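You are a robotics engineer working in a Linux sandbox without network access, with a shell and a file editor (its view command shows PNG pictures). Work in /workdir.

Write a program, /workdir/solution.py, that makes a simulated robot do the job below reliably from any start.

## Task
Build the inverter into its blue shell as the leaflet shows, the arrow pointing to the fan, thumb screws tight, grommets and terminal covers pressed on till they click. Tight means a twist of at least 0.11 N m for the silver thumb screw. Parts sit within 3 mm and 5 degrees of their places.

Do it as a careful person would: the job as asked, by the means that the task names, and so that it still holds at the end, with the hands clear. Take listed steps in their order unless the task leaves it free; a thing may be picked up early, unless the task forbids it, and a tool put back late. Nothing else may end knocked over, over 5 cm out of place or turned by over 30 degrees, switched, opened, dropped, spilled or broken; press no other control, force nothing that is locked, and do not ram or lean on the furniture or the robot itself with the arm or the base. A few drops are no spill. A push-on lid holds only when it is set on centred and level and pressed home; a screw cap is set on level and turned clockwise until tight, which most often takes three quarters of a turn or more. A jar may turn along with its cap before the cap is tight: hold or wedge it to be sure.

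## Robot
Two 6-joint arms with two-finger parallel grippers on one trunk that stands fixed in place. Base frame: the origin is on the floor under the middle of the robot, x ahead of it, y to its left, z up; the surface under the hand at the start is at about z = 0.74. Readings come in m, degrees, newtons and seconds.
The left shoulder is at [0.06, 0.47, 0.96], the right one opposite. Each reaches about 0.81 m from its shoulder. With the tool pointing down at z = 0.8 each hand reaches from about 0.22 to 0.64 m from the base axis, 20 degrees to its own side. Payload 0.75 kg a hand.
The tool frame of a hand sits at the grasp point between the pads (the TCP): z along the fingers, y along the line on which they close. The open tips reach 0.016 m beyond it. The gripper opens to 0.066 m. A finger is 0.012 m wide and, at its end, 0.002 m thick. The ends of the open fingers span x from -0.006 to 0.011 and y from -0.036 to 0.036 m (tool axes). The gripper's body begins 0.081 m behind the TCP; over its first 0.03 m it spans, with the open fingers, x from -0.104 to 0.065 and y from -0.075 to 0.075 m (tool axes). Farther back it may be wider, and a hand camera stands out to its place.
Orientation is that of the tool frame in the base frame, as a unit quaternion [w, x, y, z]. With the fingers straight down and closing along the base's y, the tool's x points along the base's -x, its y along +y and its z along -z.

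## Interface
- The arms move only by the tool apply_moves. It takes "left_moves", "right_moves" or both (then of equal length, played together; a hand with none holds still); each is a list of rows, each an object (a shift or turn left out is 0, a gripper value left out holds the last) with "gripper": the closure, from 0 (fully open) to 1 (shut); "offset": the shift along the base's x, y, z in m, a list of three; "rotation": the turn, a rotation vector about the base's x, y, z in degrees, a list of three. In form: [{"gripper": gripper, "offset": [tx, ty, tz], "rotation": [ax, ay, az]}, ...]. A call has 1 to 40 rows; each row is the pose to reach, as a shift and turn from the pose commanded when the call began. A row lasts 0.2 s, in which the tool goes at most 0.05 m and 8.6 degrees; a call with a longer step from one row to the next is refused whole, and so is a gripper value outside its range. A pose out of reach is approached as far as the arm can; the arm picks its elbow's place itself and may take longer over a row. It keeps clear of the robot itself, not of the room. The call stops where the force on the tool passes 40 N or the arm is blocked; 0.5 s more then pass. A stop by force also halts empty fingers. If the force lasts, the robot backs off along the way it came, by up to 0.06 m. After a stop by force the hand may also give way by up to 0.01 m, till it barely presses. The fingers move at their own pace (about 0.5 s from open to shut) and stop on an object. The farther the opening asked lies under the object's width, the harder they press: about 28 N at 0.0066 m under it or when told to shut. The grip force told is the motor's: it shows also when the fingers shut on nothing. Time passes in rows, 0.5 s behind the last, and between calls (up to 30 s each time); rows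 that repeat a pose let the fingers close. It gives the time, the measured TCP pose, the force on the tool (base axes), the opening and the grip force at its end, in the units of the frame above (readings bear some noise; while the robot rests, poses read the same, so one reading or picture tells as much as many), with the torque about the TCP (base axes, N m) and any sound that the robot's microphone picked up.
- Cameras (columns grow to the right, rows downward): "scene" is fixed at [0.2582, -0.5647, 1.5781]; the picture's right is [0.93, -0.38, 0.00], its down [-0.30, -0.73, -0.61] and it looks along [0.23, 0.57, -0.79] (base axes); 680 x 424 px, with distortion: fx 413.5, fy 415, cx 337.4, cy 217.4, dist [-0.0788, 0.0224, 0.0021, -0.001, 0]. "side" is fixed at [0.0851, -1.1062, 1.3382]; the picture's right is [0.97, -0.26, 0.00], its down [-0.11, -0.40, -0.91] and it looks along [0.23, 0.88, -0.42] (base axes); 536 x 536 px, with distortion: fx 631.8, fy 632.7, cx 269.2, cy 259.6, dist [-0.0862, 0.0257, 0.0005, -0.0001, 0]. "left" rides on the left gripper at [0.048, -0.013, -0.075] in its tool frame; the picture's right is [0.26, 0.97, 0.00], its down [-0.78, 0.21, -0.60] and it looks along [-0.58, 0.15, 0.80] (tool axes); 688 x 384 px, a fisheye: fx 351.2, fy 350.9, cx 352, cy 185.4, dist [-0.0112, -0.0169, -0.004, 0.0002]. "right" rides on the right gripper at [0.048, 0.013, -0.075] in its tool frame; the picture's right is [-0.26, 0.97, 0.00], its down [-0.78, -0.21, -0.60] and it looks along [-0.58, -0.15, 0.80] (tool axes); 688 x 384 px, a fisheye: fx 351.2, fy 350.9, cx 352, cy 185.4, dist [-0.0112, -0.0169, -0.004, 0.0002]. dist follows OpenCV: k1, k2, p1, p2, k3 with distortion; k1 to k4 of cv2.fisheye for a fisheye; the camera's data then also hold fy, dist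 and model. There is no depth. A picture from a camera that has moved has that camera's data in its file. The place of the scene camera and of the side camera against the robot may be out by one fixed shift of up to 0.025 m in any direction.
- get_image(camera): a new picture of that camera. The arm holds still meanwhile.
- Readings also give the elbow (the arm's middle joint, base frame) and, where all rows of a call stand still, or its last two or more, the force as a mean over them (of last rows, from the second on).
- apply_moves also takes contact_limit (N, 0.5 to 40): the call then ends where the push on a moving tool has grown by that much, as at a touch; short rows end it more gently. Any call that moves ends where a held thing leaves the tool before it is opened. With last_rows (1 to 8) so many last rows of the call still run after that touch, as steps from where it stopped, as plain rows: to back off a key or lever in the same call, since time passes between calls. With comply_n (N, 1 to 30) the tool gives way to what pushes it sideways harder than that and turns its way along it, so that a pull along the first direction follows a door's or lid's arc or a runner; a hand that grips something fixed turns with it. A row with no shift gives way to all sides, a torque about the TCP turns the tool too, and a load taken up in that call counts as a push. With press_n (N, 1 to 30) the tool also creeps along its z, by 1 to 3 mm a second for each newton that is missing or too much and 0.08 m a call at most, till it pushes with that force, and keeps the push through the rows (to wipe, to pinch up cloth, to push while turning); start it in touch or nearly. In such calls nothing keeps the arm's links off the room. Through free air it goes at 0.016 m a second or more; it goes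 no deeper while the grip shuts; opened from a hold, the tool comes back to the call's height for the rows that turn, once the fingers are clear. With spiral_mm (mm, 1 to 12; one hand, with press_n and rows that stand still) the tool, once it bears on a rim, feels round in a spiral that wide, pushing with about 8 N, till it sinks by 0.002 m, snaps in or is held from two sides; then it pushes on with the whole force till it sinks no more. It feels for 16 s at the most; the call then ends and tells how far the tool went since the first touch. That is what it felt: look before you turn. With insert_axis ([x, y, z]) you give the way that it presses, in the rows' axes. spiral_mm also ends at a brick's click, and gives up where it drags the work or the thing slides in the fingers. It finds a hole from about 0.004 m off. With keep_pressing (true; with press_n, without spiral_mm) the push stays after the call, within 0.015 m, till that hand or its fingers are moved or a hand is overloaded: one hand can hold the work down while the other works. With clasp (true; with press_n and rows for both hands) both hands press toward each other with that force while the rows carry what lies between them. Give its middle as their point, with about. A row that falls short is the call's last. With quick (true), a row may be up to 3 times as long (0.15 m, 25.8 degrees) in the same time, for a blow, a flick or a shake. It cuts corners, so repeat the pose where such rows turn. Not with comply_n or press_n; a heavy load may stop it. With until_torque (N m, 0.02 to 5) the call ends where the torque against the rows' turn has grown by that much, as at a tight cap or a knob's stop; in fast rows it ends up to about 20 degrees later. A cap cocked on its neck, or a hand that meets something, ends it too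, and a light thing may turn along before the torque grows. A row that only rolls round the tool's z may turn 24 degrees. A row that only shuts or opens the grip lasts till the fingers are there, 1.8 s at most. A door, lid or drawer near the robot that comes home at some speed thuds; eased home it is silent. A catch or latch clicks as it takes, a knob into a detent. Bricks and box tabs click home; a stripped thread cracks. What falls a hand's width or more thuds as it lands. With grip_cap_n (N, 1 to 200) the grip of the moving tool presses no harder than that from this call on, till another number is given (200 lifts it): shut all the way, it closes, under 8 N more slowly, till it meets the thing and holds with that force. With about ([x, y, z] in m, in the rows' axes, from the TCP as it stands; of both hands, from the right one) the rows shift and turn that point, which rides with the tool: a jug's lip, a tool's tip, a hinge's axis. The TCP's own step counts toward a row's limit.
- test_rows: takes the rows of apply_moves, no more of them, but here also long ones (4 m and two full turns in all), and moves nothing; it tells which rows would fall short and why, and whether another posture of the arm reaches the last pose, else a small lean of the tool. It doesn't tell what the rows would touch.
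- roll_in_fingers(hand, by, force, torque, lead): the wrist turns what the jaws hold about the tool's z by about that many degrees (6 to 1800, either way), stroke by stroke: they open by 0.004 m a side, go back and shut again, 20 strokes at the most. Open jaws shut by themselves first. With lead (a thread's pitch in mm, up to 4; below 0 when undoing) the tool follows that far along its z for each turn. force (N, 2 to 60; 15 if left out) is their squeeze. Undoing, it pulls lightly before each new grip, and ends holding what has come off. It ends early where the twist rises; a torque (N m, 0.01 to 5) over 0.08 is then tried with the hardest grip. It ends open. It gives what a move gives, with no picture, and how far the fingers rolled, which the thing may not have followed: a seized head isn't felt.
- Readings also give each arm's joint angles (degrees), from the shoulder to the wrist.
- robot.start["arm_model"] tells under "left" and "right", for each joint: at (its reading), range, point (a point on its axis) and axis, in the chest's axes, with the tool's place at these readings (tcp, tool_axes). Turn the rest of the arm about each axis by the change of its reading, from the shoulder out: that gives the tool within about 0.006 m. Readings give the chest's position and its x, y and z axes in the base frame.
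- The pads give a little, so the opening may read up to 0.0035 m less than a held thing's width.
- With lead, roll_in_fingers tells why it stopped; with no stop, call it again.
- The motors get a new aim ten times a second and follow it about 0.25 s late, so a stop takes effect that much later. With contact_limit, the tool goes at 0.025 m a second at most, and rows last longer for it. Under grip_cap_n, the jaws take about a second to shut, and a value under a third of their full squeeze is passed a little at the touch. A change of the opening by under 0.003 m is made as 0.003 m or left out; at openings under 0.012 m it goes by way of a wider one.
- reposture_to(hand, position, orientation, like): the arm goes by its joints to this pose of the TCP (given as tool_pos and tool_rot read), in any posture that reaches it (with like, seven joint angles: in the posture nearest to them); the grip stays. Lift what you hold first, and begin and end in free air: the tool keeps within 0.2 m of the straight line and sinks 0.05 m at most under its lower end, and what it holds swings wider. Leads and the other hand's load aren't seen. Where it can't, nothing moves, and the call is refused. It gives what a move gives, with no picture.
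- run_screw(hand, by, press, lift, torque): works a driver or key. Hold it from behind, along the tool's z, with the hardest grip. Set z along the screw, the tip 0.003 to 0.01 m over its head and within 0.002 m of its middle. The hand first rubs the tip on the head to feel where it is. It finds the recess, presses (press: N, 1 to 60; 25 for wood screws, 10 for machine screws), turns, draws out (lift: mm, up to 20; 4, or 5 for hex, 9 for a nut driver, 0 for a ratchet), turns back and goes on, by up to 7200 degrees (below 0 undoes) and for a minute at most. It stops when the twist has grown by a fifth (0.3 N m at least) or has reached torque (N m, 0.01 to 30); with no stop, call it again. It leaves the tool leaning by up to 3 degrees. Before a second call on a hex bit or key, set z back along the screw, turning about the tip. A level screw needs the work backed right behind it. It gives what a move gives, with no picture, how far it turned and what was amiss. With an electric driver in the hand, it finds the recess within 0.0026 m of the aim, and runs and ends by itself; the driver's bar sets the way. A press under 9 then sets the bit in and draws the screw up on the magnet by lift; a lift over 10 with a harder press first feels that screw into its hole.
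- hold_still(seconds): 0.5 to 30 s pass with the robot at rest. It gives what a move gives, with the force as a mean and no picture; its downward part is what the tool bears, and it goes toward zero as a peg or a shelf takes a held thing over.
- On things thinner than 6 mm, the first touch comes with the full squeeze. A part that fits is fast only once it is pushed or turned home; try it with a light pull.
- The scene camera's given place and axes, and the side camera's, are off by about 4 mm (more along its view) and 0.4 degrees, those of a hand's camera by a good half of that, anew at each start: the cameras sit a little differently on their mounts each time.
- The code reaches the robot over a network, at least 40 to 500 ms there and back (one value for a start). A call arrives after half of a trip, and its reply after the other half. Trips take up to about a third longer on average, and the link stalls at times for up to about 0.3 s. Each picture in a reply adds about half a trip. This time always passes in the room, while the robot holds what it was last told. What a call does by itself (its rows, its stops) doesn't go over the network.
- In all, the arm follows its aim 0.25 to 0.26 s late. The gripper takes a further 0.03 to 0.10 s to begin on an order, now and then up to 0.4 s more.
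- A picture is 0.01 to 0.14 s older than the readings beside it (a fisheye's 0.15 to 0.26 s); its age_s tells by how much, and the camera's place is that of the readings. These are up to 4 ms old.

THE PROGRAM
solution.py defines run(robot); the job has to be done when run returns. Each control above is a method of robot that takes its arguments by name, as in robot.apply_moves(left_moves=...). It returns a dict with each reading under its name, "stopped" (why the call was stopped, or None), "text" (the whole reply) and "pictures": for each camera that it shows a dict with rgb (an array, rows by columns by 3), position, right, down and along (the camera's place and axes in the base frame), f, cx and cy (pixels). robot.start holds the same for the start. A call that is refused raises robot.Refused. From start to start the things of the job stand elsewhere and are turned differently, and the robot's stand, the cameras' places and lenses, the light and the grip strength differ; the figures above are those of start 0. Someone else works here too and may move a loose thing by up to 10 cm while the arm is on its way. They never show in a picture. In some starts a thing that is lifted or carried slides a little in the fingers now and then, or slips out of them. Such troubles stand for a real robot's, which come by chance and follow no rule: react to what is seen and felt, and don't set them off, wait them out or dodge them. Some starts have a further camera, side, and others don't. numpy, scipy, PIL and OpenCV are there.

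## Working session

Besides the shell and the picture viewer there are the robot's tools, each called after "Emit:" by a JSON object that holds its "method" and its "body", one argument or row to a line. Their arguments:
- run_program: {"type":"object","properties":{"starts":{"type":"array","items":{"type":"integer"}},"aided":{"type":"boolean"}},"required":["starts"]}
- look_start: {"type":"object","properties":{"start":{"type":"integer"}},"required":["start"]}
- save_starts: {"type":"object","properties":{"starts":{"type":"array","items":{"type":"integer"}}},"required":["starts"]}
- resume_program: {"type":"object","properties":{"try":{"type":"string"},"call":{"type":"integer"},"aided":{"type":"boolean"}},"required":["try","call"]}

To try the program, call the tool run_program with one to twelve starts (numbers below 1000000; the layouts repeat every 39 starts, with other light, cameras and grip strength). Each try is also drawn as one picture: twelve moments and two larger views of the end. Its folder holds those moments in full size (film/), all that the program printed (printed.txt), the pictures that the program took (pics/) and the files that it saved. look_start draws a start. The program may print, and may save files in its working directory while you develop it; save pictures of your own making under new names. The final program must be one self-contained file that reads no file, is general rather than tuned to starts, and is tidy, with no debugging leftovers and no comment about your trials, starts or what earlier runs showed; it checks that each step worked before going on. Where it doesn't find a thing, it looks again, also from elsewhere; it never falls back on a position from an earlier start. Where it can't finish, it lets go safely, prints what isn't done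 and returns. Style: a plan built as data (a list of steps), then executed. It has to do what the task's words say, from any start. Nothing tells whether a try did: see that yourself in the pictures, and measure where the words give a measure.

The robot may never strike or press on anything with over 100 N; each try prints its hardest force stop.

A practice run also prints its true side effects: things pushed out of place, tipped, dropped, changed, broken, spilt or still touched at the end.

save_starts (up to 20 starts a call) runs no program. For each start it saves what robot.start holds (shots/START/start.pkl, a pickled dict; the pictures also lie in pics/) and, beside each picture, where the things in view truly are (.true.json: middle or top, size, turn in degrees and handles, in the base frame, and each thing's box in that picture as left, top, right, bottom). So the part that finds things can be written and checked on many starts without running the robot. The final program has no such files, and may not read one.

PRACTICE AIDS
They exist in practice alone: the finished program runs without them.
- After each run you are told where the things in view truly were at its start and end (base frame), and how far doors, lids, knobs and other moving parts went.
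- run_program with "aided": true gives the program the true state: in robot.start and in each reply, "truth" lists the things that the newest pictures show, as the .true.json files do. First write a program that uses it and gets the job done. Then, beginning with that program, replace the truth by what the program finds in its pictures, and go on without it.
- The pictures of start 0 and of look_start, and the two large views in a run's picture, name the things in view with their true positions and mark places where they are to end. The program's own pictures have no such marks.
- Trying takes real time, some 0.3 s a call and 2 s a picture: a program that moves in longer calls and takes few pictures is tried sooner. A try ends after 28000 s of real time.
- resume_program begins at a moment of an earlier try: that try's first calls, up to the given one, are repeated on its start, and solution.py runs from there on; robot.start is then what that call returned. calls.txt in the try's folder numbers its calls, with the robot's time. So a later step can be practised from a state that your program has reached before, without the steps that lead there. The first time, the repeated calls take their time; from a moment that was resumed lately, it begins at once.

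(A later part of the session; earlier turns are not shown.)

```bash
cd /workdir && cat src/n_skill.py
```

```text
# ---------------------------------------------------------------- picking up and putting down

TIPS = pose(PINCH) @ turn(X, 180)
SHORT = 0.0025  # how far above an entry a part is lined up


def sight(cell, arm, thing):
    """Observe a thing that ought to be in view, and give it up for lost if it is not."""
    view = cell.observe(arm, thing)
    glinting = thing.kind is SCREW and thing.rest and thing.rest.lying and Chart(thing.pose[:3, 3], 0.005, MM).share([view], "silver").mean() > 0.5
    if not (glinting or set(cell.riders(thing)) & set(view.fits)):
        thing.lose()
        raise Trouble("the %s is not where it was" % thing.name)


def close_in(cell, leg):
    """Bring the open fingers round a thing and shut them."""
    arm, thing, grasp = leg.arm, leg.thing, leg.grasp
    thing.respin(inv(thing.pose) @ leg.pick if thing.kind.sides > 1 else np.eye(4))

    def goal(short):
        return thing.pose @ grasp.T @ shift(z=-short)

    planned = goal(0)
    cell.attempt = arm, planned
    cell.travel(arm, goal(0.04), grasp.opening)
    for short, pace in ((0.015, 0.025), (0, 0.006)):
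        sight(cell, arm, thing)
        if max(np.divide(gap_between(planned, goal(0)), (0.012, 14))) > 1:
            raise Trouble("the %s lies otherwise than it seemed" % thing.name)
        arm.glide(goal(short), pace=pace, free=short > 0)
    arm.settle(goal(0) @ TIPS, TIPS, (1.0, 1.0, 0.6 if grasp.width < 2 or thing.kind is PAD else 0.8, 1.5, 1.5, 1.5), tries=8)
    arm.grip(0)
    if not holds(arm, grasp):
        arm.grip(grasp.opening)
        arm.draw_back(0.04)
        thing.loosen(thing.play())
        raise Trouble("the fingers did not shut on the %s as they should" % thing.name)


def holds(arm, grasp):
    return min(grasp.width - 2, 0.85 * grasp.width - 1) < arm.gap < grasp.width + 1.2 if grasp.width else arm.gap > 2


def grasped(leg):
    """A part's pose in the tool frame once the fingers have shut on it and drawn it between them."""
    pinch = leg.grasp.T @ pose(PINCH)
    slid = twist(inv(leg.thing.pose @ pinch) @ leg.arm.tool.pose @ pose(PINCH)) * (1, 0, 1, 0, 1, 0)
    return pose(PINCH) @ inv(untwist(slid)) @ inv(pinch)


def pick(cell, leg):
    """Take hold of a thing and lift it."""
    close_in(cell, leg)
    arm, thing, held = leg.arm, leg.thing, grasped(leg)
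    spread = doubt([2, 0.4, 2], [1, 1.2, 1]) if thing.kind is SCREW else doubt([1.2, 0.4, 1.2], [1.5, 3, 1.5])
    thing.put(arm.tool, held, carried(inv(held) @ pose(PINCH), spread))
    arm.load, arm.leg, arm.busy, thing.haunts = thing, leg, True, [thing.middle]
    arm.glide(pose(thing.kind.rise * Z if thing.rest else 0.03 * thing.pose[:3, 2]) @ arm.tool.pose, pace=0.012, free=False)
    if thing.kind.small:
        arm.draw_back(0.02)
    check_load(cell, arm)


def check_load(cell, arm, *doubted, alone=False):
    """Observe, and make sure that the hand still holds its part. The liner is too thin to show in the fingers' gap."""
    thing = arm.load
    view = cell.observe(arm, *doubted, only=[thing] * alone)
    gone = thing.kind is LINER and thing not in view.fits and np.percentile(Chart(thing.middle, 0.025, MM).share([view], "pale"), 80) < 0.4
    if gone or not holds(arm, arm.leg.grasp):
        arm.drop()
        raise Trouble("the %s has left the fingers" % thing.name)
    return view


class Berth:
    """A held part and the place that it is going to. The z of `upright`, in the part's frame, is the way out of that place."""

    def __init__(self, cell, leg):
        self.cell, self.arm, self.thing, self.site, self.lean = cell, leg.arm, leg.thing, leg.site, np.eye(4)
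        self.host, self.entry, self.place, self.opening = leg.site.host, leg.site.entry, leg.place, leg.grasp.opening
        self.leg, self.clicked = leg, False
        self.upright = pose(R=(self.host.pose @ self.place)[:3, :3].T) if leg.site.rest and leg.site.rest.lying else np.eye(4)

    @property
    def lead(self):
        return self.thing.T @ self.upright @ self.entry.lead

    @property
    def target(self):
        return self.host.pose @ self.place @ self.upright

    @property
    def axis(self):
        return self.target[:3, 2]

    @property
    def off(self):
        """The part's twist from its place."""
        return twist(inv(self.target @ self.lean) @ self.thing.pose @ self.upright)

    def goal(self, height):
        """The tool's pose with the part that far out of its place."""
        return self.target @ shift(z=height) @ self.lean @ inv(self.thing.T @ self.upright)

    def look(self):
        """Measure the load, and what is round it unless that would upset the aim at a hole."""
        return check_load(self.cell, self.arm, self.cell.one(LOWER), alone=self.entry.hole is not None)

    def approach(self):
        self.cell.attempt = self.arm, self.goal(0)
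        self.cell.travel(self.arm, self.goal(self.entry.heights[0] + self.entry.hover))
        check_load(self.cell, self.arm, self.cell.one(LOWER))

    def find_hole(self, view):
        """The pose of the mouth of the entry's hole, if that shows in a picture."""
        fit = fit_shape(view, self.entry.hole, self.host.pose @ self.place, doubt([2, 2, 0.01], 0.01), (10, 6, 4, 2, 2))
        return fit.T @ pose(self.entry.hole.middle) if fit.cover > 0.7 else None

    def touch_down(self):
        """Stand the part's tip beside the entry's hole, which tells how far it stands out of the fingers."""
        arm, belief, top = self.arm, self.cell.belief, (self.entry.hole.middle - self.entry.lead[:3, 3])[2]
        self.lean = shift(x=0.006)
        arm.glide(self.goal(top + 0.005), pace=0.012)
        for height in top + np.arange(1, -10, -2) * MM:
            arm.glide(self.goal(height), pace=0.003, free=False)
            if self.off[2] > height + 0.003:
                slope = self.thing.slope(self.host)[2:3]
                belief.learn(slope, slope @ belief.P @ slope.T + (0.2 * MM) ** 2, [top - self.off[2]], 0)
                arm.glide(self.goal(top + 0.008), pace=0.004, free=False)
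                return
        raise Trouble("the %s meets nothing where it should" % self.thing.name)

    def aim(self):
        """Look at the entry's hole from where the hand does not hide it, and move the place to where it shows."""
        arm, thing = self.arm, self.thing
        over = self.goal(self.entry.heights[0] + 0.014)
        round_it = apply(self.host.pose @ self.place, self.entry.hole.rim * (2, 2, 1))

        def shows(T):
            camera = inv(T @ arm.camera.T)
            return in_sight(last, apply(camera, round_it), [(last.fingers, camera @ T), (thing.shape, camera @ T @ thing.T)]).all()

        last, steps = arm.view, sorted(itertools.product(np.arange(-24, 25, 4) * MM, repeat=2), key=norm)
        arm.glide(next(filter(shows, (pose((*step, 0)) @ over for step in steps)), over), pace=0.012)
        view = check_load(self.cell, arm, self.cell.one(LOWER))
        if thing not in view.fits or angle_between((arm.leg.grasp.T @ thing.T)[:3, 2], Z) > 8:
            raise Trouble("the %s has turned in the fingers" % thing.name)
        mouth = self.find_hole(view)
        if mouth is None:
            raise Trouble("the hole for the %s is not to be seen" % thing.name)
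        if self.site.seat is not None:
            bore = find_bore(view, mouth, (self.host.pose @ self.site.seat)[:3, 3])
            mouth = mouth @ pose(bore * min(1.0, 0.5 + 0.3 * MM / (norm(bore) + 1e-6)))
        self.place = inv(self.host.pose) @ mouth @ pose(-self.entry.hole.middle)

    def enter(self, height):
        """Line the part up over a height at which it may catch, and take it a little way past."""
        arm = self.arm
        arm.glide(self.goal(height + 0.006), pace=0.012, free=height == self.entry.heights[0])
        for _ in range(1 + (self.site.entry is not FLAT_ENTRY)):
            self.look()
            arm.settle(self.goal(height) @ self.lead, self.lead, self.entry.slack, SHORT)
        arm.advance(self.lead, min(SHORT + 0.003, self.off[2] + 0.001))

    def rub(self, force, reach):
        self.arm.rub(self.goal(self.off[2] - 0.0015), self.lead, force, reach * MM)

    def sink(self, depth):
        """Ease the part down to a height, rubbing it free where it catches. Tells whether it got there."""
        rubs, stride = 0, 0.003
        for _ in range(15):
            height = max(depth, self.off[2] - stride)
            if self.off[2] > max(depth, 0) + 0.001:
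                self.arm.glide(self.goal(height), pace=0.003, free=False)
            if height > depth and self.off[2] < height + stride / 2:
                stride = 0.008
                continue
            if height == depth or rubs % 2:
                self.look()
            if self.off[2] < max(depth, 0) + (0.0012 + 0.0004 * min(rubs, 3) if self.entry.rubs else 0.0035):
                return True
            if rubs == len(self.entry.rubs):
                break
            self.rub(*self.entry.rubs[rubs])
            rubs, stride = rubs + 1, 0.004
        return False

    def back_out(self):
        self.arm.glide(self.goal(self.entry.heights[0] + 0.012), pace=0.006, free=False)

    def work_in(self, depth):
        """Take the part past each height at which it may catch, and down to a depth.

        The tip of a small part is hidden from the camera, so it is also tried to either side along the fingers' faces.
        """
        heights = self.entry.heights
        for aside in (0, 1.1, -1.1, 0, 2.2, -2.2) if self.thing.kind.small else (0, 0, 0):
            self.lean = shift(y=aside * MM)
            if self.entry.hole:
                self.aim()
            for height, stop in zip(heights, [h + 0.006 for h in heights[1:]] + [depth]):
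                self.enter(height)
                if not self.sink(stop):
                    break
            else:
                return
            self.back_out()
        raise Trouble("the %s does not go in" % self.thing.name)

    def insert(self, depth=-0.001):
        self.approach()
        self.work_in(depth)

    def release(self, opening=None):
        """Open the fingers, and take the part to stay where it is, or to drop flat if it leans."""
        arm, thing, rest = self.arm, self.thing, self.site.rest
        arm.relax()
        arm.grip(opening or self.opening)
        arm.unload()
        if rest:
            thing.lie(self.host.pose @ self.place, rest, *((3, 5) if self.host is self.cell.bench else (1, 1)))
        else:
            off = self.off * ((0, 0, self.off[2] > 0, 0, 0, 0) if thing.kind.small else (0.5, 0.5, 0, 0, 0, 0.5))
            thing.put(self.host, self.place @ untwist(off * (self.lean[2, 2] == 1)), 0)
            thing.loosen(thing.play())
        thing.rest, thing.seat, self.lean = rest, self.site.seat, np.eye(4)
        self.cell.one(LOWER).loosen(self.cell.one(LOWER).leeway([0.7, 0.7, 0], [0, 0, 0.4]))

    def let_go(self, opening=None):
        self.release(opening)
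        self.arm.draw_back(0.035)

    def seen(self):
        """Whether the part shows about where it was let go, from here or else from other sides."""
        cell, thing = self.cell, self.thing
        view = cell.observe(self.arm, thing)
        for astray in (0, 1):
            if thing not in view.fits:
                thing.loosen(astray * thing.leeway([3, 3, 5], 5))
                view = cell.look_at(thing.middle, 0.14 + 0.8 * thing.shape.radius, thing, unlike=view)
        return thing in view.fits

    def confirm(self):
        if not self.seen():
            self.thing.lose()
            raise Trouble("the %s is not to be seen in its place" % self.thing.name)

    @property
    def home(self):
        """Whether the part is believed to sit in its place."""
        if self.thing.kind.small:
            return abs(self.off[2]) < (0.003 if self.thing.kind is SCREW else 0.0013)
        return norm(self.off[:3] * (1, 1, 0.8)) < 0.0028 and np.degrees(norm(self.off[3:])) < 4.5


def anchored(leg):
    """The leg with its place told in the frame of the site's host, so that it follows what is learnt of the host."""
    return leg._replace(place=inv(leg.site.host.pose) @ leg.place)


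def put_down(cell, leg):
    """Leave a held part at a site where it rests. One that may roll is looked for anew."""
    berth = Berth(cell, leg)
    berth.insert()
    berth.let_go()
    if leg.site.rest.lying or not berth.seen():
        leg.thing.lose()
        if not seek(cell, leg.thing):
            raise Trouble("the %s is nowhere to be seen" % leg.thing.name)


def shift_part(cell, leg):
    leg = anchored(leg)
    pick(cell, leg)
    put_down(cell, leg)


def fetch(cell, step):
    """Get a part for a step into the hand that can build it in, by way of other sites if need be. Returns the last leg."""
    parts, host, case = loose(cell, step.kind), cell.one(step.host), cell.one(LOWER)
    for _ in range(8):
        sites = resting_sites(cell, parts)
        goals = [Site(host.pose @ (seat if host is case else inv(host.seat) @ seat), np.inf, host, step.entry, None, seat)
                 for seat in free_seats(cell, step)]
        prices = np.r_[np.full(len(sites), np.inf), finishing(cell, step, np.array([goal.T for goal in goals]))]
        _, legs = Relay(cell, parts, sites + goals, step.slants).way(prices)
        if not legs:
            if not (step.kind.small and any(set_aside(cell, part, case.pose[None], True) for part in parts)):
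                break
        elif len(legs) == 1:
            leg = anchored(legs[0])
            pick(cell, leg)
            return leg
        elif blocking := [t for t in strewn(cell) if step.kind is UPPER and under(t.middle[None], legs[0].place[None], 0.025).any()]:
            if not set_aside(cell, blocking[0], np.array([case.pose, legs[0].place])):
                break
        else:
            shift_part(cell, legs[0])
            parts = [legs[0].thing]
    raise NoWay("there is no way to bring the %s" % step.kind.name)


def rough_grasps(cell, thing):
    """The best few rough grasps on a thing that lies on its side where no proper grasp can be had."""
    if not (thing.rest and thing.rest.lying) or np.isfinite(Relay(cell, [thing], []).holds(vetted=True)).any():
        return []
    costs = Relay(cell, [thing], [], grasps=thing.kind.rough_grasps).holds(vetted=True).min(axis=0)
    return [thing.kind.rough_grasps[k] for k in np.argsort(costs)[:8] if np.isfinite(costs[k])]


def set_aside(cell, thing, sweep, roughly=False):
    """Take a small part out of the way of the case, best to where both hands reach it. Tells whether there was a way."""
    sites = [site for site in resting_sites(cell, [thing]) if not roughly or site.rest.lying]
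    grasps = rough_grasps(cell, thing) if roughly else thing.kind.grasps
    if not (sites and grasps):
        return False
    points, proper = np.array([site.T[:3, 3] for site in sites]), Relay(cell, [thing], sites)
    reach = np.minimum(np.minimum.reduceat(proper.cost.min(axis=2), proper.first)[1:], 3).sum(axis=1) / 2
    prices = proper.fees[1:] + np.where([site.host is cell.bench for site in sites], 3 + reach + under(points, sweep, 0.07).any(axis=0), 0)
    prices[in_the_way(cell, points, sweep).any(axis=0)] = np.inf
    _, legs = (Relay(cell, [thing], sites, grasps=grasps) if roughly else proper).way(prices)
    if legs:
        shift_part(cell, legs[0])
    return bool(legs) or not roughly and set_aside(cell, thing, sweep, True)


def slide(cell, move):
    """Drag the case along the bench."""
    arm, case = move.leg.arm, move.leg.thing
    close_in(cell, move.leg)
    try:
        for stop in [*move.sweep[3:-2:3], move.leg.place, move.leg.place]:
            if max(np.divide(gap_between(case.pose, stop), (0.005, 4))) > 1:
                hold = inv(case.pose) @ arm.tool.pose
                pull = arm.yielding(3.5 * unit((stop @ hold - arm.tool.pose)[:3, 3]), PINCH)
                arm.play([aim + pull for aim in arm.aims_for(arm.line(stop @ hold, 0.012))[:-1]])
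                arm.relax()
                case.lie(levelled(arm.tool.pose @ inv(hold)), case.rest, 3, 3)
                cell.observe(arm, case)
    finally:
        arm.grip(move.leg.grasp.opening)
        case.loosen(case.leeway([1.5, 1.5, 0], [0, 0, 1]))
        arm.draw_back(0.05)
    sight(cell, arm, case)


def stand_case(cell, stances, steps):
    """Move the case, as far as that helps, to where the hands reach what comes next. Small parts are kept clear of it."""
    stuck = []
    for _ in range(20):
        move = stances.move(steps, stuck)
        sweep = move.sweep if move else cell.one(LOWER).pose[None]
        later = [t for t in strewn(cell) if move or t.kind is not steps[0].kind]
        blocking = [t for t in later if t not in stuck and in_the_way(cell, t.middle[None], sweep).any()]
        if blocking:
            stuck += [] if set_aside(cell, blocking[0], sweep) else blocking[:1]
        elif move is None:
            return
        elif move.leg.site.entry:
            shift_part(cell, move.leg)
        else:
            slide(cell, move)
```

```bash
cd /workdir && cat src/l_ways.py src/m_stance.py
```

```text
# ---------------------------------------------------------------- choosing grasps, and sites at which to change them

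@dataclass(frozen=True)
class Entry:
    """The `heights` at which a part may catch on its way in, and how true its `lead` must be there (`slack`, in mm and degrees).

    `rubs` are the forces and reaches with which it may be worked free. A narrow `hole` is looked for on its own.
    """
    heights: tuple
    hover: float
    lead: np.ndarray
    slack: tuple
    rubs: tuple = ((2, 1.5), (3.5, 2), (5, 2.5), (6.5, 3))
    hole: Face = None


def screw_entry(mouth, radius, neck):
    """For a screw whose tip enters a hole, and passes its narrowest place, when the screw is that high (mm) over its place."""
    return Entry((neck * MM,), 0.02, shift(z=-0.0175), (0.3, 0.3, 1.2, 1.5, 1.5, 9), ((1, 0.8), (1.5, 1.1), (2, 1.5)),
                 Face(radius, mouth - 17.5, hole=True))


Site = namedtuple("Site", "T fee host entry rest seat", defaults=[None])  # T: a part's pose there; fee: the cost of a stop there on the way
Leg = namedtuple("Leg", "thing arm grasp pick site place")  # pick, place: the part's poses, spun to suit the grasp
FLAT_ENTRY = Entry((0.0,), 0.03, np.eye(4), (3, 3, 1.2, 1.5, 1.5, 8), rubs=())
STRIP_ENTRY = screw_entry(10, 2.5, 10)
RACK_ENTRY = Entry((0.013,), 0.025, np.eye(4), (0.6, 0.6, 1.2, 1.5, 1.5, 1.5))
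TOPPLING = resting(55, 11.3, 24)  # a screw that the hand cannot lay quite flat


class Floor(Chart):
    """How much free bench there is round each spot."""

    def __init__(self, scenery):
        super().__init__((0.52, 0, TABLE), (0.42, 0.7), 2 * MM)
        free = np.pad(np.ones(np.subtract(self.points.shape[:2], 2), np.uint8), 1)
        for corners in by_height(scenery):
            self.fill(free, corners, 0)
        self.room = cv2.distanceTransform(free, cv2.DIST_L2, 5) * self.step

    def clearance(self, shape, poses):
        """How far a shape keeps from all else in each of many poses."""
        found = []
        for some in np.array_split(poses, 1 + len(poses) // 1000):
            cells = self.cells(shape.footprint @ some[:, :2, :3].transpose(0, 2, 1) + some[:, None, :2, 3]) + 0.5
            found.append(self.room.ravel()[np.ravel_multi_index(cells.astype(int).T, self.room.shape, "clip")].min(axis=0))
        return np.concatenate(found)


def level_poses(xs, ys, yaws):
    poses = np.tile([flat(0, 0, yaw) for yaw in yaws], (len(xs), len(ys), 1, 1, 1))
    poses[..., 0, 3], poses[..., 1, 3] = xs[:, None, None], ys[:, None]
    return poses.reshape(-1, 4, 4)


def under(points, poses, margin):
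    """Whether the case in each of many poses comes within a margin of each of some points."""
    x, y = np.moveaxis(np.abs((points[:, :2] - poses[:, None, :2, 3]) @ poses[:, :2, :2]) - margin, -1, 0)
    return (x < 0.118) & (y < 0.046) | (x < 0.095) & (y < 0.072 - margin / 3)


def in_the_way(cell, points, poses):
    """Whether the case in each of many poses would keep the hands from each of some points. Far off, they come in at a slant."""
    ways = np.array([(arm.chain.shoulder - points) * (1, 1, 0) for arm in cell.arms])
    way = ways[np.linalg.norm(ways, axis=2).argmin(axis=0), np.arange(len(points))]
    slant = np.clip(np.linalg.norm(way, axis=1, keepdims=True) - 0.55, 0, 0.08) * unit(way)
    return under(points, poses, 0.033) | under(points + slant, poses, 0.033)


def reach_costs(cell, grasps, poses):
    """What it costs to work at each pose of a part, for each arm and each grasp."""
    if len(poses) > 1 and len(poses) * len(grasps) > 30000:
        return np.vstack([reach_costs(cell, grasps, some) for some in np.array_split(poses, 2)])
    tools = poses[..., None, :, :] @ np.array([g.T for g in grasps])
    tools[..., 2, 3] += 0.025
    leaning = (np.arccos(np.clip(-tools[..., 2, 2], -1, 1)) / 1.0) ** 2 + np.array([g.cost for g in grasps]) / 2
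    return np.stack([effort(arm, tools) + leaning for arm in cell.arms], axis=-2)


def slant(grasp):
    """By how many degrees a grasp leans about its closing line; above zero, the camera comes over the part's top."""
    return round(np.degrees(np.arctan2(grasp.T[2, 0], -grasp.T[2, 2])))


def crowding(grasp, at, scenery, out=0.025 * Z, hover=0 * Z):
    """The cost of what stands near the open hand on a part at a pose, and on its ways from there; infinite if it touches.

    The part leaves by `out`, and is brought by way of `hover`.
    """
    T, (jaws, body) = at @ grasp.T, hand(grasp.opening)
    least = 0.006
    for away in (0 * Z, out / 3, out, -0.008 * T[:3, 2], -0.02 * T[:3, 2], -0.04 * T[:3, 2]):
        least = room([jaws], pose(away) @ T, scenery, least)
        if least < 0.0005:
            return np.inf
    behind = min(room([body], pose(away) @ T, scenery, 0.012) for away in (0 * Z, -0.04 * T[:3, 2], hover))
    return np.inf if behind < 0 else ((0.006 - least) / 0.005) ** 2 + ((0.012 - behind) / 0.012) ** 2


def roomy(kind, seat):
    """Where the open hand must have room on a part that is built in. The liner is let go with the fingers nearly shut."""
    return shift(z=0.03) @ seat if kind is LINER else seat


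def strewn(cell):
    """The small parts that lie about."""
    return [t for t in cell.things if t.kind.small and t.seat is None and not t.lost]


def resting_sites(cell, things, at_once=False):
    """Where a part may be put down for a while: on the free bench, and a screw in the strip.

    Small parts can be cleared away for a shell, unless it has to be put down `at_once`; then a small part may also be tipped over.
    """
    kind, sites = things[0].kind, []
    moving = cell.riders(things[0]) if len(things) == 1 else []
    clearable = strewn(cell) if kind in (LOWER, UPPER) and not at_once else []
    floor, points = Floor(cell.scenery(moving + clearable) + cell.bounds), np.reshape([t.middle for t in clearable], (-1, 3))
    tipped = kind.small and (at_once or kind is not SCREW and any(t.rest and t.rest.lying for t in things))
    for rest in [] if kind in (FAN, OUTLET) else kind.rests[:1] + [TOPPLING if kind is SCREW else kind.rests[-1]] * tipped:
        yaws = [0] if rest.turns == 1 else range(0, 360 if rest.lying else 360 // kind.sides, 30)
        apart = 0.035 if rest.lying else 0.025
        poses = level_poses(np.arange(0.225, 0.66, apart), np.arange(-0.4, 0.41, apart), yaws) @ rest.T
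        fees = 2 + rest.lying + 8 * (rest is TOPPLING) + 4 * under(points, poses, 0.025).sum(axis=1)
        sites += [Site(T, fee + max(0, 1 - free / 0.05), cell.bench, FLAT_ENTRY, rest)
                  for T, fee, free in zip(poses, fees, floor.clearance(kind.shape, poses)) if free > 0.012]
    for x, _ in STRIP_HOLES[:4] if kind is SCREW else ():
        T = cell.one(STRIP).pose @ shift(x * MM, 0, 0.0215)
        if all(norm((t.pose - T)[:2, 3]) > 0.012 for t in cell.things if t.kind.small):
            sites.append(Site(T, 3, cell.one(STRIP), STRIP_ENTRY, kind.rests[1]))
    return sites


class Relay:
    """The ways by which the hands may get one of some like parts from where it lies to other sites, in one leg or more.

    `cost` has a row for each pose at each site, the parts' own sites first, and a column for each arm and grasp.
    """

    def __init__(self, cell, things, sites, slants=(-90, 90), grasps=None):
        self.cell, self.things, self.kind = cell, things, things[0].kind
        sunk = [min(0, headroom([(t.shape, np.eye(4))], t.pose)) for t in things]
        self.sites = [Site(shift(z=-z) @ t.pose, np.inf, None, None, t.rest) for t, z in zip(things, sunk)] + sites
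        self.grasps, self.vetted = grasps or self.kind.grasps, set()
        like = {lying: self.kind.alike(np.eye(4), lying) for lying in (False, True)}
        poses = [site.T @ like[bool(site.rest and site.rest.lying)] for site in self.sites]
        counts = [len(p) for p in poses]
        self.poses, self.first = np.vstack(poses), np.cumsum([0] + counts[:-1])
        self.site = np.repeat(np.arange(len(counts)), counts)
        self.fees = np.array([site.fee for site in self.sites])
        cost = reach_costs(cell, self.grasps, self.poses)
        for k, grasp in enumerate(self.grasps):
            corners = apply(grasp.T, np.vstack([shape.hull for shape, _ in hand(grasp.opening)]))
            cost[(self.poses[:, 2, :3] @ corners.T).min(axis=1) + self.poses[:, 2, 3] < TABLE - 0.0006, :, k] = np.inf
            if not slants[0] <= slant(grasp) <= slants[1]:
                cost[np.repeat([site.rest is None for site in self.sites], counts), :, k] = np.inf
        self.cost = cost

    def vet(self, row, k):
        """Count in what stands in the way of a grasp at a row's pose. Tells whether that had not been done yet."""
        if (row, k) in self.vetted:
            return False
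        self.vetted.add((row, k))
        index, at = self.site[row], self.poses[row]
        site, thing = self.sites[index], self.things[min(index, len(self.things) - 1)]
        scenery = self.cell.scenery(self.cell.riders(thing) if site.host is None or len(self.things) == 1 else ())
        at, out = (roomy(self.kind, at), at[:3, 2]) if site.rest is None else (shift(z=0.002) @ at, Z)
        hover = site.entry.heights[0] + site.entry.hover if site.entry else 0
        tool = self.poses[row] @ self.grasps[k].T
        stops = np.array([pose(-0.003 * out) @ tool, tool @ shift(z=-0.04), pose(max(hover, self.kind.rise) * out) @ tool])
        self.cost[row, :, k] += [np.inf if np.isnan(arm.joints_for_all(stops)).any() else 0 for arm in self.cell.arms]
        self.cost[row, :, k] += crowding(self.grasps[k], at, scenery, self.kind.rise * out, hover * out)
        return True

    def spread(self):
        """The least costs of getting a part to each row and into each grasp, and whence it comes in each case."""
        cost = self.cost.reshape(len(self.poses), -1)
        at = np.where(np.arange(len(self.sites)) < len(self.things), 0.0, np.inf)
        for _ in range(4):
            taking = at[self.site, None] + cost
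            source, held = taking.argmin(axis=0), taking.min(axis=0)
            leaving = held + cost
            column, arrived = leaving.argmin(axis=1), leaving.min(axis=1)
            at = np.minimum(at, np.minimum.reduceat(arrived, self.first) + self.fees)
        return arrived, column, held, source

    def holds(self, vetted):
        """What it costs to have a part in each arm's hand in each grasp."""
        for row, k in np.argwhere(np.isfinite(self.cost[self.site < len(self.things)]).any(axis=1)) if vetted else ():
            self.vet(row, k)
        return self.spread()[2].reshape(2, -1)

    def way(self, prices):
        """The cost and the legs of the best way to a site, given a price for ending at each."""
        prices = np.r_[np.full(len(self.things), np.inf), prices][self.site]
        for _ in range(1500):
            arrived, column, _, source = self.spread()
            row = (arrived + prices).argmin()
            total, legs = (arrived + prices)[row], []
            while np.isfinite(total) and (not legs or self.site[legs[0][0]] >= len(self.things)):
                if legs:
                    rows = np.flatnonzero(self.site == self.site[legs[0][0]])
                    row = rows[arrived[rows].argmin()]
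                legs.insert(0, (source[column[row]], row, *divmod(column[row], len(self.grasps))))
            if not any([self.vet(row, k) for start, end, _, k in legs for row in (start, end)]):
                return total, [Leg(self.things[self.site[legs[0][0]]], self.cell.arms[arm], self.grasps[k], self.poses[start],
                                   self.sites[self.site[end]], self.poses[end]) for start, end, arm, k in legs]
        return np.inf, []

    def outlets(self, arm):
        """The legs by which an arm may put down the part that it holds: the easiest one for each sort of site."""
        side, away = self.cell.arms.index(arm), np.linalg.norm((self.poses - self.poses[0])[:, :2, 3], axis=1)
        prices = self.fees[self.site] + away / 0.15 + in_the_way(self.cell, self.poses[:, :3, 3], self.cell.one(LOWER).pose[None])[0]
        while np.isfinite(total := self.cost[:, side, 0] + prices).any():
            row = total.argmin()
            site = self.sites[self.site[row]]
            if not self.vet(row, 0):
                yield Leg(self.things[0], arm, self.grasps[0], self.poses[0], site, self.poses[row])
                prices[np.array([other.rest is site.rest for other in self.sites])[self.site]] = np.inf


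# ---------------------------------------------------------------- choosing where the case stands

Move = namedtuple("Move", "cost sweep leg")  # sweep: the poses that the case passes through on this leg
UPPER_SEAT = shift(z=0.03)
FIN_GRASPS = [g._replace(T=UPPER_SEAT @ g.T) for x in (0, -45, 45)
              for g in pinches((x, 0, 42), (Y, -Y), 41.6, 8, (0, 22, -22, 42, -42), 14, abs(x) / 150)]
WALL_GRASPS = [g for x, y in ((-27, -44.5), (-50, -44.5), (36, 44.5), (55, 44.5))
               for g in pinches((x, y, 29.6), (Y, -Y), 3, 15, (0, 22, -22, 42, -42), cost=abs(x) / 150)]
NEVER = 50.0  # the cost of what cannot be done


def levelled(T):
    return flat(T[0, 3], T[1, 3], heading(T[:3, 0]))


def free_seats(cell, step):
    return [seat for seat in step.seats if not any(t.seat is seat for t in cell.things)]


def loose(cell, kind):
    return [t for t in cell.all(kind) if t.seat is None]


def built_before(kind):
    """The shapes and poses that make up the case when the turn of a kind of part comes."""
    steps = itertools.takewhile(lambda step: step.kind is not kind, PLAN)
    return [(LOWER.shape, np.eye(4))] + [(step.kind.shape, seat) for step in steps for seat in step.seats]


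def finishing(cell, step, poses):
    """What it costs to make a step's part fast in each of many poses."""
    if step.finish is None:
        return np.zeros(len(poses))
    return np.min([reach_costs(cell, [step.finish], poses @ spin) for spin in spins(np.eye(4), 3)], axis=(0, 2, 3))


def tightness(clearance):
    return np.where(clearance < 0.008, np.inf, np.maximum(0, 1 - clearance / 0.025))


def strides(A, B):
    """How much of a move it is from each of many poses on the bench to another."""
    turned = np.arccos(np.clip((A[..., :2, 0] * B[..., :2, 0]).sum(axis=-1), -1, 1))
    return np.hypot(np.linalg.norm((A - B)[..., :2, 3], axis=-1) / 0.2, turned)


class Slides:
    """The ways of dragging the case, as a graph with a node for each stance and for each grasp that is within reach there."""

    def __init__(self, poses, neighbours, cost, hindrance):
        self.count = count = len(poses)
        usable = (cost < 3.5) & np.isfinite(hindrance)[:, None]
        stance, column = np.nonzero(usable)
        self.stance, self.column = np.r_[np.arange(count), stance], np.r_[np.full(count, -1), column]
        node = count - 1 + np.cumsum(usable).reshape(usable.shape)
        (a, b), source = neighbours, len(self.stance)
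        pair, k = np.nonzero(usable[a] & usable[b])
        toll = strides(poses[a], poses[b])[pair] * (1 + 0.6 * cost[a[pair], k] + 0.3 * hindrance[a[pair]])
        edges = [(node[a[pair], k], node[b[pair], k], toll), (stance, node[usable], cost[usable] / 2),
                 (node[usable], stance, 2 + cost[usable] / 2), (np.full(count, source), np.arange(count), np.ones(count))]
        start, end, weight = map(np.concatenate, zip(*edges))
        self.graph = coo_matrix((weight + 1e-6, (start, end)), (source + 1,) * 2).tocsr()

    def costs(self, prices):
        """The least cost from each stance, given a price for ending at each."""
        self.graph.data[-self.count:] = prices + 1e-6
        far, self.next = dijkstra(self.graph, indices=len(self.stance), return_predecessors=True, limit=prices.min() + 2 * NEVER)
        return far[:self.count]

    def first_leg(self):
        """The arm and grasp, and the stances, of the first leg from the last stance under the latest prices."""
        nodes = [self.next[self.count - 1]]
        while nodes[-1] >= self.count:
            nodes.append(self.next[nodes[-1]])
        return self.column[nodes[0]], self.stance[nodes[:-1]]


class Stances:
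    """The poses in which the case has room on the bench, and what the steps of the job cost in each.

    `barred` lists steps with poses of the case in which there turned out to be no way to do them.
    """

    def __init__(self, cell):
        self.cell, self.tables, self.barred = cell, {}, []
        grid = np.arange(0.3, 0.66, 0.01), np.arange(-0.36, 0.37, 0.02), np.arange(0, 360, 15)
        poses = level_poses(*grid)
        clearance = Floor([(t.shape, t.pose) for t in cell.things if not t.kind.grasps and not t.lost] + cell.bounds).clearance(LOWER.shape, poses)
        free = np.isfinite(tightness(clearance))
        self.grid, self.tight = poses[free], tightness(clearance[free])
        index = np.where(free, np.cumsum(free) - 1, -1).reshape([len(g) for g in grid])
        index = np.pad(index, ((1, 1), (1, 1), (0, 0)), constant_values=-1)
        ways = [way for way in itertools.product((-1, 0, 1), repeat=3) if 0 < np.abs(way).sum() < 3]
        pairs = np.hstack([(index.ravel(), np.roll(index, way, (0, 1, 2)).ravel()) for way in ways])
        self.neighbours = pairs[:, (pairs >= 0).all(axis=0)]
        self.handles = {closed: [g._replace(cost=g.cost + c) for g in grasps
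                                 if (c := crowding(g, np.eye(4), built_before(RED_COVER if closed else UPPER))) < 2]
                        for closed, grasps in ((False, WALL_GRASPS), (True, FIN_GRASPS))}

    def table(self, key, costs):
        """Costs at all stances and, in a last row, where the case stands now."""
        if key not in self.tables:
            self.tables[key] = costs(self.grid)
        return np.vstack([self.tables[key], costs(self.poses[-1:])])

    def grasping(self, grasps):
        return self.table(id(grasps), lambda poses: reach_costs(self.cell, grasps, poses).reshape(len(poses), -1))

    def filling(self, step, seat):
        """What filling a seat costs at each stance, for each arm and grasp."""
        def costs(poses):
            cost = np.full((len(poses), 2, len(step.kind.grasps)), np.inf)
            for at, k, snug in step.fitting[id(seat)]:
                cost[..., k] = np.minimum(cost[..., k], snug + reach_costs(self.cell, [step.kind.grasps[k]], poses @ at)[..., 0])
            return cost + finishing(self.cell, step, poses @ seat)[:, None, None]

        steadying = self.grasping(FIN_GRASPS).reshape(len(self.poses), 2, -1).min(axis=2)[:, ::-1, None] / 2 if step.steadied else 0
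        return self.table(id(seat), costs) + steadying

    def move(self, steps, stuck):
        """The move of the case that best serves the steps to come, or None if it had better stay.

        The steps are gone through backwards, to find what the rest of the job costs from each stance, later moves included.
        """
        cell, case, here = self.cell, self.cell.one(LOWER), len(self.grid)
        self.poses = np.vstack([self.grid, levelled(case.pose)[None]])
        near = np.flatnonzero(strides(self.grid, self.poses[here]) < 0.25)
        neighbours = np.hstack([self.neighbours, (near, np.full(len(near), here))])
        later, hindrance, handles = 0, np.r_[self.tight, 0], self.handles[True]
        for step in steps[::-1]:
            parts, seats = loose(cell, step.kind), free_seats(cell, step)
            barred = sum((NEVER * (strides(self.poses, T) < 0.3) for failed, T in self.barred if failed is step), np.zeros(len(self.poses)))
            for part in parts:
                if part in stuck:
                    hindrance[:-1] += np.where(under(part.middle[None], self.grid, 0.015)[:, 0], np.inf, 0)
                    barred += NEVER * in_the_way(cell, part.middle[None], self.poses)[:, 0]
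                elif part.kind.small:
                    hindrance[:-1] += 1.5 * in_the_way(cell, part.middle[None], self.grid)[:, 0]
                elif part.parent is None:
                    hindrance[:-1] += tightness(Floor([(part.shape, part.pose)]).clearance(LOWER.shape, self.grid))
            handles = {UPPER: self.handles[False], BOARD: LOWER.grasps}.get(step.kind, handles)
            grip = self.grasping(handles)
            slides = None if handles is LOWER.grasps else Slides(self.poses, neighbours, grip, hindrance)
            held = Relay(cell, parts, resting_sites(cell, parts)).holds(vetted=step is steps[0])
            costs = [np.minimum((self.filling(step, seat) + held).min(axis=(1, 2)), NEVER) for seat in seats]
            onward = {(): later}
            for left in (c for n in range(len(seats)) for c in itertools.combinations(range(len(seats)), n + 1)):
                value = np.min([costs[k] + onward[tuple(j for j in left if j != k)] for k in left], axis=0) + barred * (len(left) == 1)
                prices = value + hindrance
                moving = slides.costs(prices) if slides else 2 + grip.min(axis=1) + (prices + grip.min(axis=1)).min()
                if step.kind is SCREW and len(left) == len(step.seats):
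                    moving = moving + 15  # the upper shell is not fast yet
                later = onward[left] = np.minimum(value, moving)
        if moving[here] > value[here] - 0.3:
            return None
        if slides is None:
            move = self.lift(prices[:-1])
            return move if move and move.cost < value[here] else None
        column, path = slides.first_leg()
        arm, k = divmod(column, len(handles))
        site = Site(self.poses[path[-1]], 0, cell.bench, None, LOWER.rests[0])
        return Move(moving[here], self.poses[path], Leg(case, cell.arms[arm], handles[k], self.poses[here], site, site.T))

    def lift(self, prices):
        """The best way to carry the case to a stance."""
        cell, case = self.cell, self.cell.one(LOWER)
        best = np.argsort(prices + self.grasping(LOWER.grasps)[:-1].min(axis=1))[:400]
        sites = resting_sites(cell, [case])
        goals = [Site(T, np.inf, cell.bench, FLAT_ENTRY, LOWER.rests[0]) for T in self.grid[best]]
        cost, legs = Relay(cell, [case], sites + goals).way(np.r_[np.full(len(sites), np.inf), prices[best] + 1.2])
        return Move(cost, np.array([leg.place for leg in legs]), legs[0]) if legs else None
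```

```bash
cd /workdir && cat src/h_arm.py src/f_arm.py
```

```text
# ---------------------------------------------------------------- driving an arm

STIFFNESS = np.array([2.4, 4.6, 4.0, 0.7, 2.3, 0.15])  # N m for each degree
JUMP = np.array([0.18, 0.2, 0.3, 0.25, 0.45, 0.35])  # degrees by which each joint slips as it breaks free
CHANCE = np.random.default_rng(0)


class Arm:
    """One arm. `q` is where its joints are read, `aim` where they were told to go, `tool` where the fingers truly are."""

    def __init__(self, robot, side, belief):
        self.robot, self.side, self.chain = robot, side, Chain(side)
        self.joints = Joints(belief, self.chain, np.delete(robot.start[side + "_joint angles"], 2))
        self.tool = Frame(belief, self.joints, np.eye(4), doubt(0.8, 0.3))
        self.clicked = self.busy = False
        self.read(robot.start)
        mount = inv(self.chain.forward(self.q)) @ View(robot.start["pictures"][side]).T
        self.camera = Frame(belief, self.tool, mount, doubt([2.5, 2.5, 4.0], 0.25))
        self.aim, self.aim_known = self.q.copy(), False
        self.bias, self.drag = np.zeros(6), np.zeros(6)
        self.load = self.leg = self.partner = self.view = None
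        self.greys, self.spoilt, self.clockwise = [], [], self.chain.sense * np.eye(6)[5]

    @property
    def q(self):
        return self.joints.q

    def read(self, reply):
        self.reply = reply
        self.clicked |= any(line.startswith("heard") and ("snap" in line or "click" in line) for line in reply["text"].splitlines())
        self.gap = reply[self.side + "_finger_gap"] / MM
        self.force, self.moment = (np.array(reply[self.side + key]) for key in ("_contact_force", "_moment"))
        w, x, y, z = reply[self.side + "_tool_rot"]
        self.note(pose(reply[self.side + "_tool_pos"], Rotation.from_quat([x, y, z, w]).as_matrix()),
                  np.delete(reply[self.side + "_joint angles"], 2))

    def note(self, T, q):
        """Take in the tool's pose as read. What the offsets leave unexplained fades as the posture changes."""
        for _ in range(2):
            J = self.chain.jacobian(q) / np.array([1e-4] * 3 + [1e-3] * 3)[:, None]
            now = self.chain.forward(q)
            miss = np.r_[(T - now)[:3, 3] / 1e-4, now[:3, :3] @ twist(inv(now) @ T)[3:] / 1e-3]
            q = q + np.linalg.solve(J.T @ J + np.eye(6) / 0.1 ** 2, J.T @ miss)
        moved = norm((q - self.q) * (1, 1, 1, 0.5, 0.5, 0.3))
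        kept = np.exp(-moved / 40)
        self.tool.T = untwist(kept * twist(self.tool.T))
        self.tool.loosen((1 - kept ** 2) * doubt(0.9, 0.35) + min(1.0, moved) * doubt(0.12, 0.05), kept)
        self.joints.q = q

    def joints_for_all(self, poses):
        """The readings at which the fingers truly have each of these poses; NaN where they cannot."""
        return self.chain.inverse(poses @ inv(self.tool.T)) - self.joints.offset

    def joints_for(self, T):
        q = self.joints_for_all(T)
        return None if np.isnan(q[0]) else q

    def reach(self, T):
        q = self.joints_for(T)
        if q is None:
            raise Trouble("a place is out of the %s arm's reach" % self.side)
        return q

    def pose_at(self, q):
        return self.chain.forward(q + self.joints.offset) @ self.tool.T

    # ---- moving

    def lead(self, q, strain):
        """The aim that holds joints at q against weight, with a share of each one's friction (-1 to 1) taken up."""
        sag, friction = lag(self.chain, q)
        return q - sag - self.bias + (friction + self.drag) * strain

    def aims_for(self, path):
        """The aims that take the joints along a path, and leave them at its end with no strain."""
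        aims, q, strain = [], self.q, np.zeros(6)
        for goal in path:
            strain, q = np.clip(strain + (goal - q) / 0.1, -1, 1), goal
            aims.append(self.lead(goal, strain))
        return aims + [aims[-1], self.lead(q, 0)]

    def rows_for(self, aims):
        first, rows = self.chain.forward(self.aim), []
        for T in map(self.chain.forward, aims):
            rows.append({"offset": (T - first)[:3, 3].tolist(), "rotation": np.degrees(twist(T @ inv(first))[3:]).tolist()})
        return rows

    def play(self, aims, gap=None, **options):
        """Send joint aims as rows, splitting those that are too long."""
        steps = []
        for a, b in zip([self.aim] + list(aims), aims):
            metres, degrees = gap_between(self.chain.forward(a), self.chain.forward(b))
            rolling = self.aim_known and not (a - b)[:5].any()
            rows = abs(a - b)[5] / 22.0 if rolling else max(metres / 0.046, degrees / 8.0)
            steps += list(np.linspace(a, b, 2 + int(rows))[1:])
        while steps:
            now, steps = steps[:40], steps[40:]
            rows = self.rows_for(now)
            if gap is not None:
                rows = [dict(row, gripper=float(np.clip(1 - gap / FINGER_TRAVEL, 0, 1))) for row in rows]
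            self.read(self.robot.apply_moves(**{self.side + "_moves": rows}, **options))
            self.aim = np.array(now[-1])
            hitch = self.reply["stopped"] or "hand out of reach" in self.reply["text"] and "kept back by the robot's own limits"
            if hitch:
                for arm in (self, self.partner):
                    arm.read(self.reply)
                    arm.lose_aim()
                if self.load and "left the tool" in hitch:
                    self.drop()
                raise Stopped("the %s hand was %s" % (self.side, hitch))

    def lose_aim(self):
        """The robot has set the aim by itself; it can only be guessed until the next absolute order."""
        self.aim, self.aim_known = self.lead(self.q, 0), False

    def relax(self):
        """Stay here, and press on nothing."""
        self.play([self.lead(self.q, 0)] * 2)

    def unload(self):
        self.load, self.busy, self.bias, self.drag = None, False, np.zeros(6), np.zeros(6)

    def drop(self):
        """Give the load up for lost."""
        self.load.lose()
        self.unload()
        self.grip(self.leg.grasp.opening)

    @property
    def touches(self):
        """Whether something bears the hand up. Of the force's parts, only the vertical one is told well enough."""
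        return self.force[2] > 7

    def steer(self, path, gap=None, free=True):
        """Take the joints along a path. In free air, what they fall short by is allowed for from then on."""
        start = self.q
        self.play(self.aims_for(path), gap)
        miss, late = self.q - path[-1], path[-1] - ([start] + list(path))[len(path) // 2]
        if free and np.abs(miss).max() > 4:
            self.aim_known, self.bias = False, np.zeros(6)
            raise Stopped("the %s hand has not got where it was sent" % self.side)
        if free and not self.touches:
            sure = (np.abs(late) > 0.3) & (late * (path[-1] - start) > 0)
            self.bias += np.where(sure, np.where(np.abs(miss) > 0.4, 0.8, 0.35) * miss, 0)

    def line(self, goal, pace=0.025):
        """Joints along the straight line to a pose, slowing towards its end."""
        start = self.tool.pose
        metres, degrees = gap_between(start, goal)
        whole = left = max(metres, degrees * 4 * MM, 0.1 * MM)
        path = []
        while left > 0:
            left = max(0.0, left - np.clip(0.45 * left, 0.8 * MM, pace))
            path.append(self.reach(blend(start, goal, 1 - left / whole)))
        return path

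    def glide(self, goal, gap=None, pace=0.025, free=True):
        self.steer(self.line(goal, pace), gap, free)

    def draw_back(self, distance):
        self.glide(self.tool.pose @ shift(z=-distance), pace=0.012, free=False)

    def leverage(self, spot):
        """The twist of a frame on the tool for each degree of each joint, and the joint that best moves it along its z."""
        J = adjoint(inv(self.tool.T @ spot)) @ self.joints.slope()[:, self.joints.slot]
        return J, max((0, 1, 2, 4), key=lambda j: abs(unit(J[:3, j])[2]))

    def nudge(self, step):
        """Move joints by a little, and learn from how far they got."""
        goal, way = self.q + step, np.sign(step)
        count = int(np.clip(np.abs(step).max() / 0.25, 1, 5))
        self.play([self.lead(q, way) for q in np.linspace(self.q, goal, count + 1)[1:]] + [self.lead(goal, way), self.lead(goal, 0)])
        miss = np.clip(self.q - goal, -1, 1) * np.abs(way) * (not self.touches)
        self.bias += 0.35 * miss
        self.drag = np.clip(self.drag - 0.25 * miss * way, -0.15, 0.8)

    def settle(self, goal, spot, slack, short=0.0, tries=10):
        """Bring a frame on the tool to `short` above its goal, on the arc by which `advance` goes there.

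        `slack` is the miss that will do, in mm and degrees. Joints slip by jumps, so this takes some tries.
        Returns the miss that is left, in units of the slack.
        """
        scale = np.r_[np.array(slack[:3]) * MM, np.radians(slack[3:])]
        for k in range(tries + 1):
            J, joint = self.leverage(spot)
            slide = np.eye(6) - np.outer(J[:, joint] / J[2, joint] * (1, 1, 0, 1, 1, 1), np.eye(6)[2]) * (short > 0)
            miss = (slide @ twist(inv(self.tool.pose @ spot) @ goal) + (0, 0, short, 0, 0, 0)) / scale
            if np.abs(miss).max() < 1 + 0.1 * k or k == tries or self.touches:
                return np.abs(miss).max()
            J = slide @ J / scale[:, None]
            moving = CHANCE.random((3000, 6)) < 0.5
            A = J * moving[:, None]
            steps = np.linalg.solve(A.transpose(0, 2, 1) @ A + 0.3 * np.eye(6), (miss @ A)[..., None])[..., 0]
            steps += moving * CHANCE.normal(size=steps.shape) * JUMP * CHANCE.random((len(steps), 1))
            steps[np.abs(steps) < 0.7 * JUMP] = 0
            cost = ((miss - steps @ J.T) ** 2).sum(axis=1) + (steps != 0) @ (0.2 * JUMP * np.linalg.norm(J, axis=0)) ** 2
            self.nudge(steps[np.argmin(cost + 0.3 * (steps ** 2).sum(axis=1) + 1e3 * ~steps.any(axis=1))])

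    def advance(self, spot, distance):
        """Move a frame on the tool down its z by one joint alone, which keeps it truest."""
        J, joint = self.leverage(spot)
        self.play(self.aims_for(np.linspace(self.q, self.q - np.eye(6)[joint] * distance / J[2, joint], 4)[1:]))

    def swing_to(self, q):
        """Go to joints through free air by an absolute order, after which the aim is known."""
        aim = self.lead(q, np.clip((q - self.q) / 0.5, -1, 1))
        T = self.chain.forward(aim)
        x, y, z, w = Rotation.from_matrix(T[:3, :3]).as_quat()
        self.read(self.robot.reposture_to(hand=self.side, position=T[:3, 3].tolist(), orientation=[w, x, y, z],
                                          like=np.insert(aim, 2, 0).tolist()))
        self.aim, self.aim_known = aim, True

    def grip(self, gap, **options):
        """Open or shut the fingers to a gap in mm."""
        self.play([self.aim] * 2, gap, **options)

    def yielding(self, force, point):
        """By how many degrees the aims must lead the joints for a force (base axes) at a point of the tool (tool axes)."""
        J = np.degrees(self.chain.jacobian(self.q + self.joints.offset))
        return J.T @ np.r_[force, np.cross(self.tool.pose[:3, :3] @ point, force)] / STIFFNESS

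    def tremor(self, spot, reach, rows):
        """Changes of the aims that shake a frame on the tool by `reach`, and end in a rest.

        Only the pitch is stiff enough to keep a part sliding; meanwhile the rolls sweep it sideways.
        """
        lever, beats = np.linalg.norm(self.leverage(spot)[0][:3], axis=0), 2 * np.pi * (np.arange(rows) + 0.5)
        waves = np.c_[np.zeros((rows, 3)), np.sin(beats / rows) * (min(reach / lever[3], 1.5) + 0.3),
                      np.sign(np.sin(beats / 4)) * (reach / lever[4] + 0.5), np.sin(beats / 8)]
        return np.pad(waves, ((1, 2), (0, 0)))

    def rub(self, goal, spot, force, reach):
        """Press a frame on the tool down its z and rub it about, so that it slips in where it has caught."""
        q, down = self.reach(goal), -(goal @ spot)[:3, 2]
        strain = np.clip((self.reach(pose(0.01 * down) @ goal) - q) / 0.4, -1, 1) * (1, 1, 1, 0, 0, 0)
        self.play(self.lead(q, strain) + self.yielding(force * down, spot[:3, 3]) + self.tremor(spot, reach, 16))

    # ---- seeing

    def take(self, picture):
        """A picture of this hand's camera, placed as well as is known, with the fingers masked."""
        view = self.view = View(picture, self.greys)
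        view.arm, view.reply, view.q, view.fingers = self, self.reply, self.q, fingers(round(self.gap * 2) / 2)
        view.frame, view.T = self.camera, self.camera.pose
        width, height = view.size
        rays = view.rays(np.stack(np.meshgrid(np.arange(1, width, 3), np.arange(1, height, 3)), -1))
        own = self.camera.T
        hidden = (view.fingers.cast(own[:3, 3], rays @ own[:3, :3].T)[1] >= 0) | (rays[:, 2] < 0.5)
        hidden = cv2.resize(hidden.reshape((height + 1) // 3, -1).astype(np.uint8), (width, height), interpolation=cv2.INTER_NEAREST)
        view.clear = 1 - cv2.dilate(hidden, np.ones((5, 5), np.uint8))
        return view

    def picture(self):
        return self.robot.get_image(camera=self.side)["pictures"][self.side]

    def sight_fingers(self, picture):
        """Find how the camera sits on the hand from the open fingers in its picture. Tells whether they were seen."""
        view = View(picture)
        view.frame = self.camera
        return measure(view, self.tool, fingers(round(self.gap * 2) / 2), floor=doubt(0.1, 0.1), least=0.3)[1]


# ---------------------------------------------------------------- the arms

UPPER_ARM, FOREARM, WRIST = np.hypot(0.3, 0.06), 0.3, 0.2
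CROOK = np.degrees(np.arctan2(0.06, 0.3))
JOINT_RANGE = np.array([[-60, -90, 14, -150, 8, -163], [120, 68.5, 165, 150, 118, 163]])
POINTING_DOWN = turn(Y, 180)


class Chain:
    """The geometry of one arm. Joints are in degrees: waist, shoulder, elbow, forearm roll, pitch, roll."""

    def __init__(self, side):
        self.sense = 1 if side == "right" else -1
        self.shoulder = np.array([0.06, -0.47 * self.sense, 0.96])

    def links(self, q):
        """The frames just after each joint, and last the tool's."""
        frames = [pose(self.shoulder) @ turn(Z, self.sense * q[0])]
        for length, axis, angle in ((0, Y, q[1] + CROOK), (UPPER_ARM, Y, q[2] - CROOK), (FOREARM, Z, self.sense * q[3]),
                                    (0, Y, q[4]), (0, Z, self.sense * q[5]), (WRIST, Z, 0)):
            frames.append(frames[-1] @ shift(z=length) @ turn(axis, angle))
        return frames

    def forward(self, q):
        return self.links(q)[-1]

    def jacobian(self, q):
        """The tool's shift (m) and turn (radians) in base axes for each degree of each joint."""
        *frames, tool = self.links(q)
        axes = np.array([T[:3, 1] if k in (1, 2, 4) else self.sense * T[:3, 2] for k, T in enumerate(frames)])
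        arms = tool[:3, 3] - np.array([T[:3, 3] for T in frames])
        return np.radians(np.c_[np.cross(axes, arms), axes].T)

    def inverse(self, T):
        """The joints for a pose, or for each of many; NaN where it is out of reach."""
        x, y, z = np.moveaxis(T[..., :3, 3] - WRIST * T[..., :3, 2] - self.shoulder, -1, 0)
        span = np.sqrt(x * x + y * y + z * z)
        span = np.where((span > 0.1) & (span < UPPER_ARM + FOREARM), span, np.nan)
        waist = np.arctan2(y, x)
        lean = np.arctan2(np.hypot(x, y), z) - np.arccos((UPPER_ARM ** 2 + span ** 2 - FOREARM ** 2) / (2 * UPPER_ARM * span))
        bend = np.pi - np.arccos((UPPER_ARM ** 2 + FOREARM ** 2 - span ** 2) / (2 * UPPER_ARM * FOREARM))
        rx, ry, rz = np.moveaxis(T[..., :3, :3], (-2, -1), (0, 1))
        rx, ry = np.cos(waist) * rx + np.sin(waist) * ry, np.cos(waist) * ry - np.sin(waist) * rx
        rx, rz = np.cos(lean + bend) * rx - np.sin(lean + bend) * rz, np.cos(lean + bend) * rz + np.sin(lean + bend) * rx
        q = np.degrees(np.stack([self.sense * waist, lean, bend, self.sense * np.arctan2(ry[2], rx[2]),
                                 np.arccos(np.clip(rz[2], -1, 1)), self.sense * np.arctan2(rz[1], -rz[0])], -1))
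        q += (0, -CROOK, CROOK, 0, 0, 0)
        return np.where(((q >= JOINT_RANGE[0]) & (q <= JOINT_RANGE[1])).all(axis=-1, keepdims=True), q, np.nan)


def lag(chain, q):
    """By how many degrees weight leaves each joint off its aim, and by how many friction holds it back."""
    _, shoulder, elbow, wrist, _, _, tool = (np.hypot(*(T[:2, 3] - chain.shoulder[:2])) for T in chain.links(q))
    upper, fore, hand = elbow - shoulder, wrist - elbow, tool - wrist
    return (np.array([0, 0.27 + 3.15 * upper + 2.25 * fore + 0.6 * hand, 1.3 * fore - 0.1, 0, 0, 0]),
            np.array([0.19, 0.6 + 1.7 * upper + 0.95 * fore + 0.6 * hand, 0.38 + 0.35 * fore, 0.29, 0.32, 0.27]))
```

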